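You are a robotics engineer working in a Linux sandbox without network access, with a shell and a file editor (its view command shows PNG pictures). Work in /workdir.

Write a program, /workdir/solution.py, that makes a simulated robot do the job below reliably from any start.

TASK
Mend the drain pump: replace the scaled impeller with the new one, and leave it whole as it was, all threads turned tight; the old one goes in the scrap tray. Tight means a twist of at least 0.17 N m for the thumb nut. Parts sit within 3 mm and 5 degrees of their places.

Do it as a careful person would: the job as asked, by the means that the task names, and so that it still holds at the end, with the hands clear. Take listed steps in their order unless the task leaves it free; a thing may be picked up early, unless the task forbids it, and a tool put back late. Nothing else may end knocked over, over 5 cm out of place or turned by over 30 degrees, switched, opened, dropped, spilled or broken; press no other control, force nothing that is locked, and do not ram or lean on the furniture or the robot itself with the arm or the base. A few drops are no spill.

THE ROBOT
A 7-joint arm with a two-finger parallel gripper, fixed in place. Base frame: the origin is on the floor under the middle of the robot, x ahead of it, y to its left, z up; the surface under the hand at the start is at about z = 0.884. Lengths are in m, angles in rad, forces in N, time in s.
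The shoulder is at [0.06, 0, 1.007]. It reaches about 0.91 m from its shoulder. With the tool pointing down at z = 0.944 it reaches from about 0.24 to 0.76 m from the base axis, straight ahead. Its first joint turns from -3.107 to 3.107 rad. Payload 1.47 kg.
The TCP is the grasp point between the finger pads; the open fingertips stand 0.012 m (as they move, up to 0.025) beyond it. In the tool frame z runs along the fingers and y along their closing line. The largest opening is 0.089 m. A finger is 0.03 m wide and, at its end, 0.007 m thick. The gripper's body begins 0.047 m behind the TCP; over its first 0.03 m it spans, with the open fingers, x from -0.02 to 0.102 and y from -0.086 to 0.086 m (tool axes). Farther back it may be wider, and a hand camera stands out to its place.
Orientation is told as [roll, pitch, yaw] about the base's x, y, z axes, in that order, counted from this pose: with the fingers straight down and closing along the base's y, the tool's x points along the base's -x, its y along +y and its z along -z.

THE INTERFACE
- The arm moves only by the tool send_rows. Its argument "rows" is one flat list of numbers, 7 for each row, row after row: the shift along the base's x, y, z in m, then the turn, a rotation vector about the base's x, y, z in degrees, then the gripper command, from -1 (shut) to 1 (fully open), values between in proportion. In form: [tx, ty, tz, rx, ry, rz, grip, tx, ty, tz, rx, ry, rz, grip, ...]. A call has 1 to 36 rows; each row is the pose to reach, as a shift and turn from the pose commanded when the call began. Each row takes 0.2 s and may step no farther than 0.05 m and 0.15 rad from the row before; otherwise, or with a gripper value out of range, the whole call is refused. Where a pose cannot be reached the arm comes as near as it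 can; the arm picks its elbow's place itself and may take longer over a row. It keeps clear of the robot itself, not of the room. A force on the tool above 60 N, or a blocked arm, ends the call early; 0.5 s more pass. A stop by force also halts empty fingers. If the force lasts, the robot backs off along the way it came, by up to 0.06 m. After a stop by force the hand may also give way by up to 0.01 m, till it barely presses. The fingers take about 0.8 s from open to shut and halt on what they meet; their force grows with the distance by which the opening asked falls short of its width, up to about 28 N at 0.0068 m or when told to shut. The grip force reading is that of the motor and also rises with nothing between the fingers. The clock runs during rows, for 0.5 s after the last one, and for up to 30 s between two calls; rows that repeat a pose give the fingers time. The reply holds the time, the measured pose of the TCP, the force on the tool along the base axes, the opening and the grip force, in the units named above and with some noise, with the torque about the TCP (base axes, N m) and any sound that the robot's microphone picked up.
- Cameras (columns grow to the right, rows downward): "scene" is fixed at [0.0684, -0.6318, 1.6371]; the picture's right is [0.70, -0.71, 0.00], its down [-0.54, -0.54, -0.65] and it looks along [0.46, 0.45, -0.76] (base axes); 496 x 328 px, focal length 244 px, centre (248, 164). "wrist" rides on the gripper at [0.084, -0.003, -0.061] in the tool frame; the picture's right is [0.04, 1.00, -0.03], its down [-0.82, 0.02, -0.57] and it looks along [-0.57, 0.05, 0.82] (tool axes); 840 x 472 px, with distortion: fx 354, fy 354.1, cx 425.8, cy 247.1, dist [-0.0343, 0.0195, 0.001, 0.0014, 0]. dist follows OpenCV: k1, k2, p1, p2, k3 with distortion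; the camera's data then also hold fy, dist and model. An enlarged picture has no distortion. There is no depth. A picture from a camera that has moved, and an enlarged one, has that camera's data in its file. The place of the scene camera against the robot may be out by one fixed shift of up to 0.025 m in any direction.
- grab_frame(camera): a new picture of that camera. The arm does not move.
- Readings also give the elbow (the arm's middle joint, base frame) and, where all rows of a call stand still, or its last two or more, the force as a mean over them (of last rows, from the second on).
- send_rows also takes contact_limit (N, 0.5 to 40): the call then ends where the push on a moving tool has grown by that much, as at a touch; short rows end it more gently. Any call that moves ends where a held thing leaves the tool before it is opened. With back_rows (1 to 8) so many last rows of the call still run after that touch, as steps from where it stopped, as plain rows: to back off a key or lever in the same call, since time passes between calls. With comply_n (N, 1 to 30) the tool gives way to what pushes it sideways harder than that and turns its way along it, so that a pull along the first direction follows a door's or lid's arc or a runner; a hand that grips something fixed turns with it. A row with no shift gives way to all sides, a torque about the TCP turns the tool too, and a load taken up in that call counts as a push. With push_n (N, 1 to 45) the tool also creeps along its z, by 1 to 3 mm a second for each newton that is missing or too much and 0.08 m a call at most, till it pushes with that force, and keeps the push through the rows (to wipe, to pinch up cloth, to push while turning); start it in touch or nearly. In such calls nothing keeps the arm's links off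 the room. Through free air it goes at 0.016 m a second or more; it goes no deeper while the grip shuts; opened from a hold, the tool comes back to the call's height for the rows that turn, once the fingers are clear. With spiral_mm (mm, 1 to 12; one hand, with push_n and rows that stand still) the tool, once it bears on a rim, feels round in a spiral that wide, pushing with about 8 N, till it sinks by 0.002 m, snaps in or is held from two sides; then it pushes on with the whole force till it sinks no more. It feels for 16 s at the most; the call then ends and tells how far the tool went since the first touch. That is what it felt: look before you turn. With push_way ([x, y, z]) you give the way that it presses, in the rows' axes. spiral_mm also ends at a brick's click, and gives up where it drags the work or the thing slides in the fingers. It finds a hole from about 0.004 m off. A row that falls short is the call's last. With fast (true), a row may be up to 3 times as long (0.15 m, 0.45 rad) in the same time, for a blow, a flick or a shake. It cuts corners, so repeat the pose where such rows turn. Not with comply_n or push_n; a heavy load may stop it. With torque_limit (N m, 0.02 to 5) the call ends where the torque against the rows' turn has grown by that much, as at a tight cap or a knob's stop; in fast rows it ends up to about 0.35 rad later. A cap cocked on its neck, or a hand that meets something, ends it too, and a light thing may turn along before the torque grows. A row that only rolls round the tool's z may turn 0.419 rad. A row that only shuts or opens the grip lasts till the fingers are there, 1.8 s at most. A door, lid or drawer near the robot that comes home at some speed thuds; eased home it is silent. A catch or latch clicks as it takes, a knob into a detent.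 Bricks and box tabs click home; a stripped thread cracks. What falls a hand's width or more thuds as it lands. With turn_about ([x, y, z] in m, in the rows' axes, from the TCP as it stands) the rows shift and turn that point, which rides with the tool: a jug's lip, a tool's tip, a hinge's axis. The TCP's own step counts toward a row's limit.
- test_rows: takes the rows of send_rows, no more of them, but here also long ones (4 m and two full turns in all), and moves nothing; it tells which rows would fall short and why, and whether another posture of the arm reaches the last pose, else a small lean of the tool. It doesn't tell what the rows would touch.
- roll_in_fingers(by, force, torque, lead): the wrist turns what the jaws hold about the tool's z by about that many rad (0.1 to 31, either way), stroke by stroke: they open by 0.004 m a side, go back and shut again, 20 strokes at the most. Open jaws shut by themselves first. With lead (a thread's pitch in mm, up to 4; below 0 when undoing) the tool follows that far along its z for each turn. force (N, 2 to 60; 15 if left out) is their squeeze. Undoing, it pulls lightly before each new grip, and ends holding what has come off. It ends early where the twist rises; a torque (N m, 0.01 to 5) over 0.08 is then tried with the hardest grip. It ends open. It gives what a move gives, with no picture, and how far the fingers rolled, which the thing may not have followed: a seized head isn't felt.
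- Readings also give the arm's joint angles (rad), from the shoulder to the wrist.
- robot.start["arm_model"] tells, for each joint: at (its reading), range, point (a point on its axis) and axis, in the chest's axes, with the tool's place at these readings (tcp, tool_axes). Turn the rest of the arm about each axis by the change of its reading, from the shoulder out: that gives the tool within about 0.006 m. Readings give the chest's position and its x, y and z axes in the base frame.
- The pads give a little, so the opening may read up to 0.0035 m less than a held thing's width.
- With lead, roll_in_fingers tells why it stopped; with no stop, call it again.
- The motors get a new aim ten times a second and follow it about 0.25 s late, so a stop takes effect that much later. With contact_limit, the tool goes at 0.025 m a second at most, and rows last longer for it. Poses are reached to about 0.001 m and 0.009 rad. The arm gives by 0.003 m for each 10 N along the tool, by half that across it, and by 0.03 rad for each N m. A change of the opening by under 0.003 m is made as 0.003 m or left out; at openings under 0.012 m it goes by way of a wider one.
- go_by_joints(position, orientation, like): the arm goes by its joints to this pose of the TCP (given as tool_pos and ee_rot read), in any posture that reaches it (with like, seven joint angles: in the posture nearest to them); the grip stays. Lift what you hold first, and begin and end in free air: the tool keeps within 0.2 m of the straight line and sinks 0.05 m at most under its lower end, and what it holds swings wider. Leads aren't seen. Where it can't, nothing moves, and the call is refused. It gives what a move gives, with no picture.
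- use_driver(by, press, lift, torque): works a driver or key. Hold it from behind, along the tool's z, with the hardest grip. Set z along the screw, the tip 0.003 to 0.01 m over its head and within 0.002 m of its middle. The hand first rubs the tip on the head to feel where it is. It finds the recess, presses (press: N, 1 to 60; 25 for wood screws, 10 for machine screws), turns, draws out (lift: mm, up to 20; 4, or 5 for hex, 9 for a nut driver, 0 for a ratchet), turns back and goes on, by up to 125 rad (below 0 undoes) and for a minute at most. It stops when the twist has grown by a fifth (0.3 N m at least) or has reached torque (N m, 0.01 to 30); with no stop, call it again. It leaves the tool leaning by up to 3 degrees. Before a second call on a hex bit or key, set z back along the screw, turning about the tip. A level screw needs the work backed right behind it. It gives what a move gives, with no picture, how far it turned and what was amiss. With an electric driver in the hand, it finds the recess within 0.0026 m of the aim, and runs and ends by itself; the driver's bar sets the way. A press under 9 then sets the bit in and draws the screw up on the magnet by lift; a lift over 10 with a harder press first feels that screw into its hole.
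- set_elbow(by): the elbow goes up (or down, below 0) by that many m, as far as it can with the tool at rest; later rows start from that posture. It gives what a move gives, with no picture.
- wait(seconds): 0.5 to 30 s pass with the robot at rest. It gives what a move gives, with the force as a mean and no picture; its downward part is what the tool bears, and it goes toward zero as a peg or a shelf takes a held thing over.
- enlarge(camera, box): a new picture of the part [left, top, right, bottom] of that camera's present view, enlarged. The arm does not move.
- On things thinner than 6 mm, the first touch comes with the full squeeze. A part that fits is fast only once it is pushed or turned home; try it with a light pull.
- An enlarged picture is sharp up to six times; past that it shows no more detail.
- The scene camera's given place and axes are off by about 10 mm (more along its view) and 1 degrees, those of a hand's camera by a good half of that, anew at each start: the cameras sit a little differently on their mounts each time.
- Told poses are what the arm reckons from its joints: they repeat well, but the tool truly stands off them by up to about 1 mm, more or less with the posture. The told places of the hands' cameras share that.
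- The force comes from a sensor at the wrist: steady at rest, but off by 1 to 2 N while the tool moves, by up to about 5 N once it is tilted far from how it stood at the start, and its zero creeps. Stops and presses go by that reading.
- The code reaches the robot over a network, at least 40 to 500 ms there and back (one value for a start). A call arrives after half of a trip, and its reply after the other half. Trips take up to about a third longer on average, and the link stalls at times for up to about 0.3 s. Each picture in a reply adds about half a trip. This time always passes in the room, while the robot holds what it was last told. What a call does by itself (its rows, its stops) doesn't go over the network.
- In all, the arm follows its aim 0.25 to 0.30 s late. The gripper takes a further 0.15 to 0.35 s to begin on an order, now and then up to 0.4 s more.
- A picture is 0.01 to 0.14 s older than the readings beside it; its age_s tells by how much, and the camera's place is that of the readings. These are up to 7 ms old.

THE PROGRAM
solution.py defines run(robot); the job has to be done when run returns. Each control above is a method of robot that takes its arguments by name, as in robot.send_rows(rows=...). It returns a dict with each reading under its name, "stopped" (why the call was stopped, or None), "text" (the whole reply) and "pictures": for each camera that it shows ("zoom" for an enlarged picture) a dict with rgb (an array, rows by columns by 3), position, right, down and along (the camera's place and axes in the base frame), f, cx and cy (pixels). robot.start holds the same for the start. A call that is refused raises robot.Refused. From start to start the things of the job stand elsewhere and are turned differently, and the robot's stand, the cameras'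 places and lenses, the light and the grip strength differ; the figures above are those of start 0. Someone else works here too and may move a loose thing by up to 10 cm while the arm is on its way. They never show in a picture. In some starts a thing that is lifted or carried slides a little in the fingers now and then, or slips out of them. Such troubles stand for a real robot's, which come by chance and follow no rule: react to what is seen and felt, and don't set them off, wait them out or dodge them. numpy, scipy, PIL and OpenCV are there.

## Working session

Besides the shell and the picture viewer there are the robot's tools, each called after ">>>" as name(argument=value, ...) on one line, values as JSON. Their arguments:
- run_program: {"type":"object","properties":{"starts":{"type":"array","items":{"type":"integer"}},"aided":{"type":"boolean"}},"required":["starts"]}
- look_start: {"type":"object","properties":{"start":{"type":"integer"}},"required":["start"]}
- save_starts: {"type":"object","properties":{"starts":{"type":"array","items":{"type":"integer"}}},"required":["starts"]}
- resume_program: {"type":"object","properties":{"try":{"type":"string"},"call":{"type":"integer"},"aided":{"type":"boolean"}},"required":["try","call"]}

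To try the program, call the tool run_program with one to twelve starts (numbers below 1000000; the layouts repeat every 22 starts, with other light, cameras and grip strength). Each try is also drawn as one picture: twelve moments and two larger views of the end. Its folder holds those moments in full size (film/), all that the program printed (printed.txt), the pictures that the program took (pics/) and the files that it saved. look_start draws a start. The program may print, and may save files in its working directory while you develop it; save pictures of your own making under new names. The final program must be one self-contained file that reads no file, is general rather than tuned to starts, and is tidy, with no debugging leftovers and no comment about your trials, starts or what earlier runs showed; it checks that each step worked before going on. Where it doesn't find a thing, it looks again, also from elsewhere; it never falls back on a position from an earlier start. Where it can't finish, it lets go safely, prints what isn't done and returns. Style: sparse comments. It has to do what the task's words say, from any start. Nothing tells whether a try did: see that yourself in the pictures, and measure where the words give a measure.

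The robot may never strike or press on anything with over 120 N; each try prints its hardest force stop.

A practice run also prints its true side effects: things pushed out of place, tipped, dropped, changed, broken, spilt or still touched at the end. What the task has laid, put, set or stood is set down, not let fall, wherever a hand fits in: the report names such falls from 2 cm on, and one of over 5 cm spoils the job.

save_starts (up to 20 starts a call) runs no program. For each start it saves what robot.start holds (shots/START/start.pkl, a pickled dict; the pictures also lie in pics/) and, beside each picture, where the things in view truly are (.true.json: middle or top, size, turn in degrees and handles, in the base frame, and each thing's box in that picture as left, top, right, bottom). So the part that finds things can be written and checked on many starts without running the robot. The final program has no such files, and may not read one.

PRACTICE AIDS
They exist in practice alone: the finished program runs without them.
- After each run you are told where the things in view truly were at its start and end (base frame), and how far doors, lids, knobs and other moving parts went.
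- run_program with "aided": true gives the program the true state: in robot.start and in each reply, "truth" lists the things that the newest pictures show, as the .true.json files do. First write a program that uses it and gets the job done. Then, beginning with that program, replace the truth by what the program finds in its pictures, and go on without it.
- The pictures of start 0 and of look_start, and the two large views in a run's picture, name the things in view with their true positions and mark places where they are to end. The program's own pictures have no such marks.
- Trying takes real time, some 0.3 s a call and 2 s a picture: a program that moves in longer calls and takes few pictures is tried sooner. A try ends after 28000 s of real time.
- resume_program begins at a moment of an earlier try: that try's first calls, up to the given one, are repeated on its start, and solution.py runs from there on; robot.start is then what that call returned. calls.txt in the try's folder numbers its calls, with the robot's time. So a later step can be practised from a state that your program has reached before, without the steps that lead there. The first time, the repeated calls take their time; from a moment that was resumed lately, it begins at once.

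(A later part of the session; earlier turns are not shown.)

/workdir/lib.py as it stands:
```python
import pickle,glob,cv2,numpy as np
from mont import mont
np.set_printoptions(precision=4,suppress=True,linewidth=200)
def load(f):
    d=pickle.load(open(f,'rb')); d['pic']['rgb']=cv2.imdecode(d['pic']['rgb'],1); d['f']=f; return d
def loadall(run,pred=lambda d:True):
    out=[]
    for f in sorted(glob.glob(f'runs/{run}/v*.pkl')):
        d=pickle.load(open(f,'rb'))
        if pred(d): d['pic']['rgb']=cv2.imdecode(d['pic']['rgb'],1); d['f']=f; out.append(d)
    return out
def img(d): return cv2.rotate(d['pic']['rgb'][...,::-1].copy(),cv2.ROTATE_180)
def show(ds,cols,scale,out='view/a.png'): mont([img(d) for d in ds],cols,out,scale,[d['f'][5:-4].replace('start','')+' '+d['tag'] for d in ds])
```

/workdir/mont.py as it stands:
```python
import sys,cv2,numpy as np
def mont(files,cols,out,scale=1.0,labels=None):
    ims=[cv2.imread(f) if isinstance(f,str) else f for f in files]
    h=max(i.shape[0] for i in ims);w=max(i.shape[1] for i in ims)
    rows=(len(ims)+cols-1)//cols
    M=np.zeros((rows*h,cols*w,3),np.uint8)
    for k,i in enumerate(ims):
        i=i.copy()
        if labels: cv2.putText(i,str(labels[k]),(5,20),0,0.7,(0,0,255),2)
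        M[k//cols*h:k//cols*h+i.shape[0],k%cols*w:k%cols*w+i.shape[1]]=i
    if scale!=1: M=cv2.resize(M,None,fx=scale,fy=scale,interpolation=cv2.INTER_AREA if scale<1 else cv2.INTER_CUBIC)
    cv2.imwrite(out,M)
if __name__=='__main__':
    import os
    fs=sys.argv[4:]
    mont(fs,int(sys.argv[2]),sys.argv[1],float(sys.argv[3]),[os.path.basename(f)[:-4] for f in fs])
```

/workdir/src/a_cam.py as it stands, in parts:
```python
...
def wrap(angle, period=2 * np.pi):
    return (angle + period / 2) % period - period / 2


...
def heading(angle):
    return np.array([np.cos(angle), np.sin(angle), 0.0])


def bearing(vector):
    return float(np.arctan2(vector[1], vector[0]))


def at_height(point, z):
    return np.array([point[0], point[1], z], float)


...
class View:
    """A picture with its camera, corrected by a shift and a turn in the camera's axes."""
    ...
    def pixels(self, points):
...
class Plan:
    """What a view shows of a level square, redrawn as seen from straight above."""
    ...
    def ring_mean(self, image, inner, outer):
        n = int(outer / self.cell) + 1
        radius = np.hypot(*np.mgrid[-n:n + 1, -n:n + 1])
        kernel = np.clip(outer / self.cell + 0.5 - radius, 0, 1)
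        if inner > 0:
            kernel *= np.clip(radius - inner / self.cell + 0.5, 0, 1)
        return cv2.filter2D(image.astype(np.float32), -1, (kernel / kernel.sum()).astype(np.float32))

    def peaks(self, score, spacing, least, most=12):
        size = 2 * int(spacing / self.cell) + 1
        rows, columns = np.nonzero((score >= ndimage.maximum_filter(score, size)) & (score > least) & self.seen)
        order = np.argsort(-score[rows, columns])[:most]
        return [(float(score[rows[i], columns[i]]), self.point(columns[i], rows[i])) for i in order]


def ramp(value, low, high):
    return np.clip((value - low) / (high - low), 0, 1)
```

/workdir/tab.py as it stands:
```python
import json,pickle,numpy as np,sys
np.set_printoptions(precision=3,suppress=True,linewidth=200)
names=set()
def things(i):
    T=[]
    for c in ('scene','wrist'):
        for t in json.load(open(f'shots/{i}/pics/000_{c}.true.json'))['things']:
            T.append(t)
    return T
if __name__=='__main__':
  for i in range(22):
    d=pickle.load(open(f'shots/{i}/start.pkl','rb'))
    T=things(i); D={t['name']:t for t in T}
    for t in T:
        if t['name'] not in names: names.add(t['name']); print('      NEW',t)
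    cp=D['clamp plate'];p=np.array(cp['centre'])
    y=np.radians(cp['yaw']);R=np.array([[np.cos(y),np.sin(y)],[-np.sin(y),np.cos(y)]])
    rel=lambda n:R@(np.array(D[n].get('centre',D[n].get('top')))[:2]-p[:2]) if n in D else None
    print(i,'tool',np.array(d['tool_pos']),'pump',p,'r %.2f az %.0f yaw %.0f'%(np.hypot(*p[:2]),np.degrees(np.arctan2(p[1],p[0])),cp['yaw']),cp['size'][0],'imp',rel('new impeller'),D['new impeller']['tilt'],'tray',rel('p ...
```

```bash
cd /workdir && cat > src/b1_find.py <<'E'


# The pump at its usual size: heights are over the board that it stands on.
STUD_CIRCLE = 0.0369
NUT_TOP = 0.1096
BORE_SINK = 0.0005  # the dark of a nut's bore begins this far under its face
BENCH = 0.889  # about where to look for the board


def balanced(view):
    """Gains that make the greys of a view neutral and its light parts about 200."""
    rgb = view.rgb[::3, ::3].reshape(-1, 3).astype(np.float32) + 1
    light = rgb.mean(1)
    grey = (np.ptp(rgb, axis=1) < 0.3 * rgb.max(1)) & (light > np.percentile(light, 50)) & (rgb.max(1) < 253)
    return 200 / np.median(rgb[grey], 0) if grey.sum() > 200 else np.ones(3, np.float32)


def brass(rgb):
    r, g, b = np.moveaxis(rgb + 4, -1, 0)
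    return ramp(1 - b / r + 0.3 * ramp(r, 225, 255), 0.25, 0.42) * ramp(g / r, 0.4, 0.5) * ramp(g / r, 1.35, 1.2)


def wood(rgb):
    r, g, b = np.moveaxis(rgb + 4, -1, 0)
    return (ramp(b / r, 0.88, 0.8) * ramp(b / r, 0.22, 0.32) * ramp(g / r, 0.5, 0.58) * ramp(g / r, 1.02, 0.95)
            * ramp(r, 25, 40) * ramp(r, 230, 200) * ramp(b / g, 1.12, 1.02))


def green(rgb):
    r, g, b = np.moveaxis(rgb + 6, -1, 0)
    return ramp(g / r, 1.2, 1.45) * ramp(g / b, 0.98, 1.1)


def red(rgb):
    r, g, b = np.moveaxis(rgb + 6, -1, 0)
    return ramp(g / r, 0.6, 0.52) * ramp(b / r, 0.62, 0.5)


def pump_bearings(views, shoulder):
    """Where the board seems to lie round the shoulder, the likeliest place first."""
    vote = 0
    for view in views:
        plan = Plan(view, at_height(shoulder, BENCH), 1.0, 0.01)
        rgb = plan.rgb * balanced(view)
        share = np.maximum(plan.ring_mean(plan.seen, 0, 0.2), 0.5)
        board = plan.ring_mean(wood(rgb) * plan.seen, 0, 0.12) + plan.ring_mean(wood(rgb) * plan.seen, 0, 0.27) * 3
        tray = np.minimum(plan.ring_mean(red(rgb) * plan.seen, 0.1, 0.32) * 100, 1)
        vote = vote + board * (1 + tray) / share
    radius = np.linalg.norm((plan.points - shoulder)[..., :2], axis=-1)
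    plan.seen = (radius > 0.4) & (radius < 0.75)
    return [bearing(point - shoulder) for _, point in plan.peaks(vote * plan.seen, 0.2, 0.2, 3)]


def nut_bores(view, middle, half, cell=0.0004):
    """Dark bores with a brass face all round them, as (score, point)."""
    plan = Plan(view, middle, half, cell)
    light = cv2.GaussianBlur(plan.rgb[..., :2].mean(-1), (0, 0), 0.0009 / cell)
    steps = [np.round(heading(k * np.pi / 6)[:2] * 0.0065 / cell).astype(int) for k in range(12)]
    face = np.min([np.roll(light, step, (0, 1)) for step in steps], 0)
    score = (1 - (light + 3) / (face + 3)) * plan.ring_mean(brass(plan.rgb) * plan.seen, 0.0042, 0.008)
    return plan.peaks(score, 0.008, 0.2)


def bore_middle(view, point):
    for _ in range(2):
        plan = Plan(view, point, 0.006, 0.0001)
        light = cv2.GaussianBlur(plan.rgb[..., :2].mean(-1), (0, 0), 1)
        radius = np.linalg.norm(plan.points - point, axis=-1)
        dark, face = np.percentile(light[radius < 0.002], 30), np.median(light[radius > 0.0045])
        labels, _ = ndimage.label(light <= dark + 0.4 * abs(face - dark))
        bore = labels == np.bincount(labels[radius < 0.002])[1:].argmax() + 1
        hull = cv2.moments(cv2.convexHull(np.argwhere(bore)[:, ::-1].astype(np.float32)))
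        if hull["m00"] > 0:
            point = plan.point(hull["m10"] / hull["m00"], hull["m01"] / hull["m00"])
    return point


def find_nuts(view, middle, half, cell=0.0004):
    """The bores of the pump's three nuts, in turn round their middle, or None."""
    best, found = 0.0, None
    for trio in itertools.combinations(nut_bores(view, middle, half, cell), 3):
        points = np.array([point for _, point in trio])
        sides = np.linalg.norm(points - np.roll(points, 1, 0), axis=1) / (STUD_CIRCLE * 3 ** 0.5)
        score = sum(score for score, _ in trio)
        if abs(sides.mean() - 1) < 0.25 and np.ptp(sides) < 0.1 and score > best:
            best, found = score, points
    if found is None:
        return None
    return np.array(sorted((bore_middle(view, p) for p in found), key=lambda p: bearing(p - found.mean(0))))


def adjust(sightings, correction, bores, touched=None):
    """Fits the camera's error on its mount, and the three bores, to (picture, pixels) pairs."""
    def misfit(x):
        seen = [(View(picture, x[:6]).pixels(x[6:].reshape(3, 3)) - pixels).ravel() for picture, pixels in sightings]
        felt = 0.0 if touched is None else (x[8 + 3 * touched[0]] + BORE_SINK - touched[1]) / 0.0001
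        return np.concatenate([x[:3] / 0.007, x[3:6] / 0.012, [felt], *seen])

    fit = least_squares(misfit, np.concatenate([correction, bores.ravel()]), x_scale=0.001)
    return fit.x[:6], fit.x[6:].reshape(3, 3), float(np.std(fit.fun[7:]))


def matched(found, bores):
    """The found bores in the order of the known ones."""
    return min((np.roll(found, k, 0) for k in range(3)),
               key=lambda trial: np.abs(trial - trial.mean(0) - bores + bores.mean(0)).sum())
E
cat > t_cal.py <<'E'
exec(open('src/a_cam.py').read());exec(open('src/b1_find.py').read())
from lib import *
from tab import things
import time
S=np.array([0.06,0,1.007])
for f in sorted(glob.glob('shots/*')):
    d=pickle.load(open(f+'/start.pkl','rb'));c=[t for t in things(f[6:]) if t['name']=='clamp plate'][0]['centre']
    print(f[6:],[round(np.degrees(wrap(b-bearing(c-S)))) for b in pump_bearings([View(p) for p in d['pictures'].values()],S)],end='; ')
print();ims=[];C={}
for s in (0,9,21,6,14,20):
    ds=loadall(f'007_start{s}',lambda d:d['pic']['n']<18)
    N=np.array([at_height(t['centre'],t['foot_top_z'][1]) for t in ds[0]['truth'] if t['name']=='thumb nut']);N=np.array(sorted(N,key=lambda p:bearing(p-N.mean(0))))
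    t=time.time();v=View(ds[0]['pic']);B=find_nuts(v,at_height(N.mean(0),1.0),0.2,0.0008);print(s,[round(a,2) for a,_ in nut_bores(v,at_height(N.mean(0),1.0),0.2,0.0008)],round(time.time()-t,2))
    sg=[];corr=np.zeros(6)
    for d in ds[1:]:
        if 'dist' in d['pic']: continue
        v=View(d['pic'],corr);F=find_nuts(v,B.mean(0),0.08)
        if F is None: print('miss',d['f']);continue
        sg.append((d['pic'],v.pixels(matched(F,B))))
        if len(sg)>1: corr,B,e=adjust(sg,corr,B)
    N=matched(N,B);corr,B,e=adjust(sg,corr,B,(0,N[0,2]));print(corr,(B-N).ravel()*1e3,e);C[s]=corr,B
    for d in ds[:4:2]:
        v=View(d['pic'],corr);p=Plan(v,at_height(B.mean(0),B[0,2]-0.11),0.35,0.002);rgb=p.rgb*balanced(v)*p.seen[...,None]
        ims+=[np.clip(rgb,0,255).astype(np.uint8)[...,::-1],(np.stack([wood(rgb),green(rgb),red(rgb)],-1)*255).astype(np.uint8)]
pickle.dump(C,open('cal7.pkl','wb'))
mont(ims,8,'view/a.png',0.65)
E
python3 t_cal.py
```

```text
0 [0, 98, -176]; 1 [-1, 96]; 10 [13, 118]; 11 [-2, 104]; 12 [0, 91]; 13 [14]; 14 [1, 85, -123]; 15 [-1, -114]; 16 [-1, 81]; 17 [-3, 120, 82]; 18 [-1]; 19 [0]; 2 [-3, 99, 180]; 20 [-5, 67, -135]; 21 [2, 59, 100]; 23 [12, 94, -107]; 25 [0, -128, -127]; 28 [-1, 81, -123]; 3 [10, -138, 93]; 32 [13, 132, -148]; 37 [-3]; 4 [-2]; 42 [-1, -126, 173]; 5 [1, 142, 87]; 50 [-7, 81]; 6 [1, 122, 79]; 64 [-4, 111, -140]; 7 [1]; 8 [-3, 84, 158]; 9 [-2]; 
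0 [0.79, 0.76, 0.67] 0.13
[ 0.005  0.003  0.019  0.001 -0.003 -0.003] [ 0.592 -0.078 -0.497 -0.394 -1.19  -0.933 -0.802 -1.287 -0.486] 1.9786660141204289
9 [0.65, 0.59, 0.52] 0.12
[-0.008  0.001 -0.    -0.004  0.008  0.   ] [-0.406  0.051 -0.5    0.012  0.028  0.225  0.101 -0.548 -0.373] 0.40046565166975046
21 [0.77, 0.75, 0.62] 0.1
[ 0.005 -0.005  0.009  0.012 -0.002 -0.011] [-0.196 -0.056 -0.498  0.483  0.189 -0.587 -0.258  0.792 -0.9  ] 0.3011768871797943
6 [0.77, 0.65, 0.59] 0.11
[ 0.004 -0.006  0.003  0.002  0.014 -0.002] [-0.479  0.191 -0.499  0.173 -0.553 -1.061 -0.506 -0.621 -1.347] 0.2359434263367051
14 [0.5, 0.48, 0.41, 0.21] 0.1
[-0.004  0.002  0.007 -0.001  0.004 -0.002] [-0.216  0.776 -0.499  0.021  0.16   0.008 -0.202  0.824  0.448] 0.49742206405797407
20 [0.6, 0.56, 0.52, 0.22] 0.1
[-0.001 -0.    -0.001  0.007 -0.004  0.005] [ 0.265 -0.25  -0.5    0.481  0.558 -0.401 -0.061  0.147 -0.403] 0.48115570026848387
```

View /workdir/view/a.png

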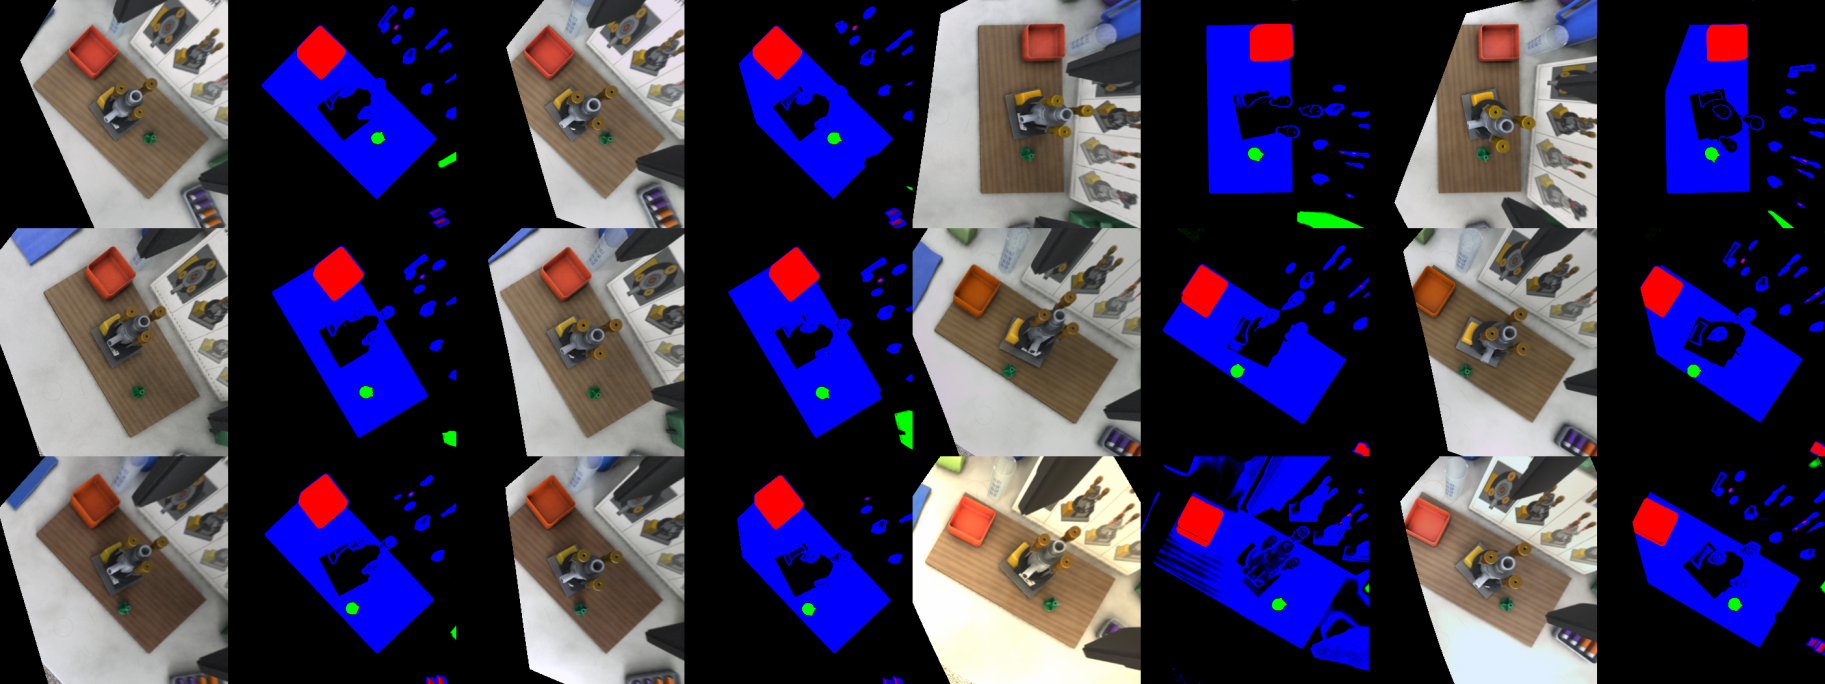

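```bash
cd /workdir && ls && ls src runs && cat src/a_cam.py src/b1_find.py
```

```text
base.py
cal7.pkl
lib.py
mont.py
pics
runs
shots
solution.py
src
start0
t_cal.py
t_nut.py
tab.py
view
runs:
003_start0
004_start0
005_start0
006_start0
006_start21
006_start6
006_start9
007_start0
007_start14
007_start20
007_start21
007_start6
007_start9

src:
a_cam.py
b1_find.py
c_arm.py
dbg.py
x_nut.py
"""Replaces the impeller of the drain pump."""
import itertools

import cv2
import numpy as np
from scipy import ndimage
from scipy.optimize import least_squares
from scipy.spatial.transform import Rotation

UP = np.array([0.0, 0.0, 1.0])
TOOL_DOWN = np.diag([-1.0, 1.0, -1.0])


class Trouble(Exception):
    """A step that did not work."""


def wrap(angle, period=2 * np.pi):
    return (angle + period / 2) % period - period / 2


def turned(vector):
    return Rotation.from_rotvec(vector).as_matrix()


def heading(angle):
    return np.array([np.cos(angle), np.sin(angle), 0.0])


def bearing(vector):
    return float(np.arctan2(vector[1], vector[0]))


def at_height(point, z):
    return np.array([point[0], point[1], z], float)


def apart(a, b):
    return float(np.hypot(a[0] - b[0], a[1] - b[1]))


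def tool_axes(yaw, pitch=0.0):
    return turned(UP * yaw) @ turned([0, pitch, 0]) @ TOOL_DOWN


class View:
    """A picture with its camera, corrected by a shift and a turn in the camera's axes."""

    def __init__(self, picture, correction=np.zeros(6)):
        self.picture = picture
        self.rgb = np.asarray(picture["rgb"])
        axes = np.array([picture["right"], picture["down"], picture["along"]], float).T
        axes = Rotation.from_matrix(axes).as_matrix()
        self.eye = np.array(picture["position"], float) + axes @ correction[:3]
        self.axes = axes @ turned(correction[3:])
        self.focal = np.array([picture["f"], picture.get("fy", picture["f"])], float)
        self.centre = np.array([picture["cx"], picture["cy"]], float) - 0.5
        self.dist = np.array(picture.get("dist", np.zeros(5)), float)

    def pixels(self, points):
        local = (np.asarray(points) - self.eye) @ self.axes
        depth = np.maximum(local[..., 2], 1e-6)
        x, y = np.clip(local[..., 0] / depth, -9, 9), np.clip(local[..., 1] / depth, -9, 9)
        if self.dist.any():
            k1, k2, p1, p2, k3 = self.dist
            r2 = np.minimum(x * x + y * y, 3.5)
            gain = 1 + r2 * (k1 + r2 * (k2 + r2 * k3))
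            x, y = (x * gain + 2 * p1 * x * y + p2 * (r2 + 2 * x * x),
                    y * gain + 2 * p2 * x * y + p1 * (r2 + 2 * y * y))
        return np.stack([x, y], -1) * self.focal + self.centre

    def shows(self, pixels, margin=2):
        size = np.array(self.rgb.shape[1::-1])
        return np.all((pixels >= margin) & (pixels <= size - 1 - margin), -1)

    def slide(self, point, z):
        """The point at height z on the line of sight through the given one."""
        ray = point - self.eye
        return self.eye + ray * (z - self.eye[2]) / ray[2]


class Plan:
    """What a view shows of a level square, redrawn as seen from straight above."""

    def __init__(self, view, middle, half, cell):
        self.view, self.cell = view, cell
        n = int(round(half / cell))
        self.corner = np.array(middle, float) - [n * cell, n * cell, 0]
        x, y = np.meshgrid(*[np.arange(2 * n + 1) * cell] * 2)
        self.points = self.corner + np.stack([x, y, 0 * x], -1)
        pixels = view.pixels(self.points).astype(np.float32)
        self.seen = view.shows(pixels)
        rgb = view.rgb.astype(np.float32)
        blur = 0.4 * cell * view.focal[0] / np.linalg.norm(view.eye - middle)
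        if blur > 0.5:
            rgb = cv2.GaussianBlur(rgb, (0, 0), blur)
        self.rgb = cv2.remap(rgb, pixels[..., 0], pixels[..., 1], cv2.INTER_LINEAR,
                             borderMode=cv2.BORDER_REPLICATE)

    def point(self, column, row):
        return self.corner + np.array([column, row, 0]) * self.cell

    def ring_mean(self, image, inner, outer):
        n = int(outer / self.cell) + 1
        radius = np.hypot(*np.mgrid[-n:n + 1, -n:n + 1])
        kernel = np.clip(outer / self.cell + 0.5 - radius, 0, 1)
        if inner > 0:
            kernel *= np.clip(radius - inner / self.cell + 0.5, 0, 1)
        return cv2.filter2D(image.astype(np.float32), -1, (kernel / kernel.sum()).astype(np.float32))

    def peaks(self, score, spacing, least, most=12):
        size = 2 * int(spacing / self.cell) + 1
        rows, columns = np.nonzero((score >= ndimage.maximum_filter(score, size)) & (score > least) & self.seen)
        order = np.argsort(-score[rows, columns])[:most]
        return [(float(score[rows[i], columns[i]]), self.point(columns[i], rows[i])) for i in order]


def ramp(value, low, high):
    return np.clip((value - low) / (high - low), 0, 1)


# The pump at its usual size: heights are over the board that it stands on.
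STUD_CIRCLE = 0.0369
NUT_TOP = 0.1096
BORE_SINK = 0.0005  # the dark of a nut's bore begins this far under its face
BENCH = 0.889  # about where to look for the board


def balanced(view):
    """Gains that make the greys of a view neutral and its light parts about 200."""
    rgb = view.rgb[::3, ::3].reshape(-1, 3).astype(np.float32) + 1
    light = rgb.mean(1)
    grey = (np.ptp(rgb, axis=1) < 0.3 * rgb.max(1)) & (light > np.percentile(light, 50)) & (rgb.max(1) < 253)
    return 200 / np.median(rgb[grey], 0) if grey.sum() > 200 else np.ones(3, np.float32)


def brass(rgb):
    r, g, b = np.moveaxis(rgb + 4, -1, 0)
    return ramp(1 - b / r + 0.3 * ramp(r, 225, 255), 0.25, 0.42) * ramp(g / r, 0.4, 0.5) * ramp(g / r, 1.35, 1.2)


def wood(rgb):
    r, g, b = np.moveaxis(rgb + 4, -1, 0)
    return (ramp(b / r, 0.88, 0.8) * ramp(b / r, 0.22, 0.32) * ramp(g / r, 0.5, 0.58) * ramp(g / r, 1.02, 0.95)
            * ramp(r, 25, 40) * ramp(r, 230, 200) * ramp(b / g, 1.12, 1.02))


def green(rgb):
    r, g, b = np.moveaxis(rgb + 6, -1, 0)
    return ramp(g / r, 1.2, 1.45) * ramp(g / b, 0.98, 1.1)


def red(rgb):
    r, g, b = np.moveaxis(rgb + 6, -1, 0)
    return ramp(g / r, 0.6, 0.52) * ramp(b / r, 0.62, 0.5)


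def pump_bearings(views, shoulder):
    """Where the board seems to lie round the shoulder, the likeliest place first."""
    vote = 0
    for view in views:
        plan = Plan(view, at_height(shoulder, BENCH), 1.0, 0.01)
        rgb = plan.rgb * balanced(view)
        share = np.maximum(plan.ring_mean(plan.seen, 0, 0.2), 0.5)
        board = plan.ring_mean(wood(rgb) * plan.seen, 0, 0.12) + plan.ring_mean(wood(rgb) * plan.seen, 0, 0.27) * 3
        tray = np.minimum(plan.ring_mean(red(rgb) * plan.seen, 0.1, 0.32) * 100, 1)
        vote = vote + board * (1 + tray) / share
    radius = np.linalg.norm((plan.points - shoulder)[..., :2], axis=-1)
    plan.seen = (radius > 0.4) & (radius < 0.75)
    return [bearing(point - shoulder) for _, point in plan.peaks(vote * plan.seen, 0.2, 0.2, 3)]


def nut_bores(view, middle, half, cell=0.0004):
    """Dark bores with a brass face all round them, as (score, point)."""
    plan = Plan(view, middle, half, cell)
    light = cv2.GaussianBlur(plan.rgb[..., :2].mean(-1), (0, 0), 0.0009 / cell)
    steps = [np.round(heading(k * np.pi / 6)[:2] * 0.0065 / cell).astype(int) for k in range(12)]
    face = np.min([np.roll(light, step, (0, 1)) for step in steps], 0)
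    score = (1 - (light + 3) / (face + 3)) * plan.ring_mean(brass(plan.rgb) * plan.seen, 0.0042, 0.008)
    return plan.peaks(score, 0.008, 0.2)


def bore_middle(view, point):
    for _ in range(2):
        plan = Plan(view, point, 0.006, 0.0001)
        light = cv2.GaussianBlur(plan.rgb[..., :2].mean(-1), (0, 0), 1)
        radius = np.linalg.norm(plan.points - point, axis=-1)
        dark, face = np.percentile(light[radius < 0.002], 30), np.median(light[radius > 0.0045])
        labels, _ = ndimage.label(light <= dark + 0.4 * abs(face - dark))
        bore = labels == np.bincount(labels[radius < 0.002])[1:].argmax() + 1
        hull = cv2.moments(cv2.convexHull(np.argwhere(bore)[:, ::-1].astype(np.float32)))
        if hull["m00"] > 0:
            point = plan.point(hull["m10"] / hull["m00"], hull["m01"] / hull["m00"])
    return point


def find_nuts(view, middle, half, cell=0.0004):
    """The bores of the pump's three nuts, in turn round their middle, or None."""
    best, found = 0.0, None
    for trio in itertools.combinations(nut_bores(view, middle, half, cell), 3):
        points = np.array([point for _, point in trio])
        sides = np.linalg.norm(points - np.roll(points, 1, 0), axis=1) / (STUD_CIRCLE * 3 ** 0.5)
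        score = sum(score for score, _ in trio)
        if abs(sides.mean() - 1) < 0.25 and np.ptp(sides) < 0.1 and score > best:
            best, found = score, points
    if found is None:
        return None
    return np.array(sorted((bore_middle(view, p) for p in found), key=lambda p: bearing(p - found.mean(0))))


def adjust(sightings, correction, bores, touched=None):
    """Fits the camera's error on its mount, and the three bores, to (picture, pixels) pairs."""
    def misfit(x):
        seen = [(View(picture, x[:6]).pixels(x[6:].reshape(3, 3)) - pixels).ravel() for picture, pixels in sightings]
        felt = 0.0 if touched is None else (x[8 + 3 * touched[0]] + BORE_SINK - touched[1]) / 0.0001
        return np.concatenate([x[:3] / 0.007, x[3:6] / 0.012, [felt], *seen])

    fit = least_squares(misfit, np.concatenate([correction, bores.ravel()]), x_scale=0.001)
    return fit.x[:6], fit.x[6:].reshape(3, 3), float(np.std(fit.fun[7:]))


def matched(found, bores):
    """The found bores in the order of the known ones."""
    return min((np.roll(found, k, 0) for k in range(3)),
               key=lambda trial: np.abs(trial - trial.mean(0) - bores + bores.mean(0)).sum())
```

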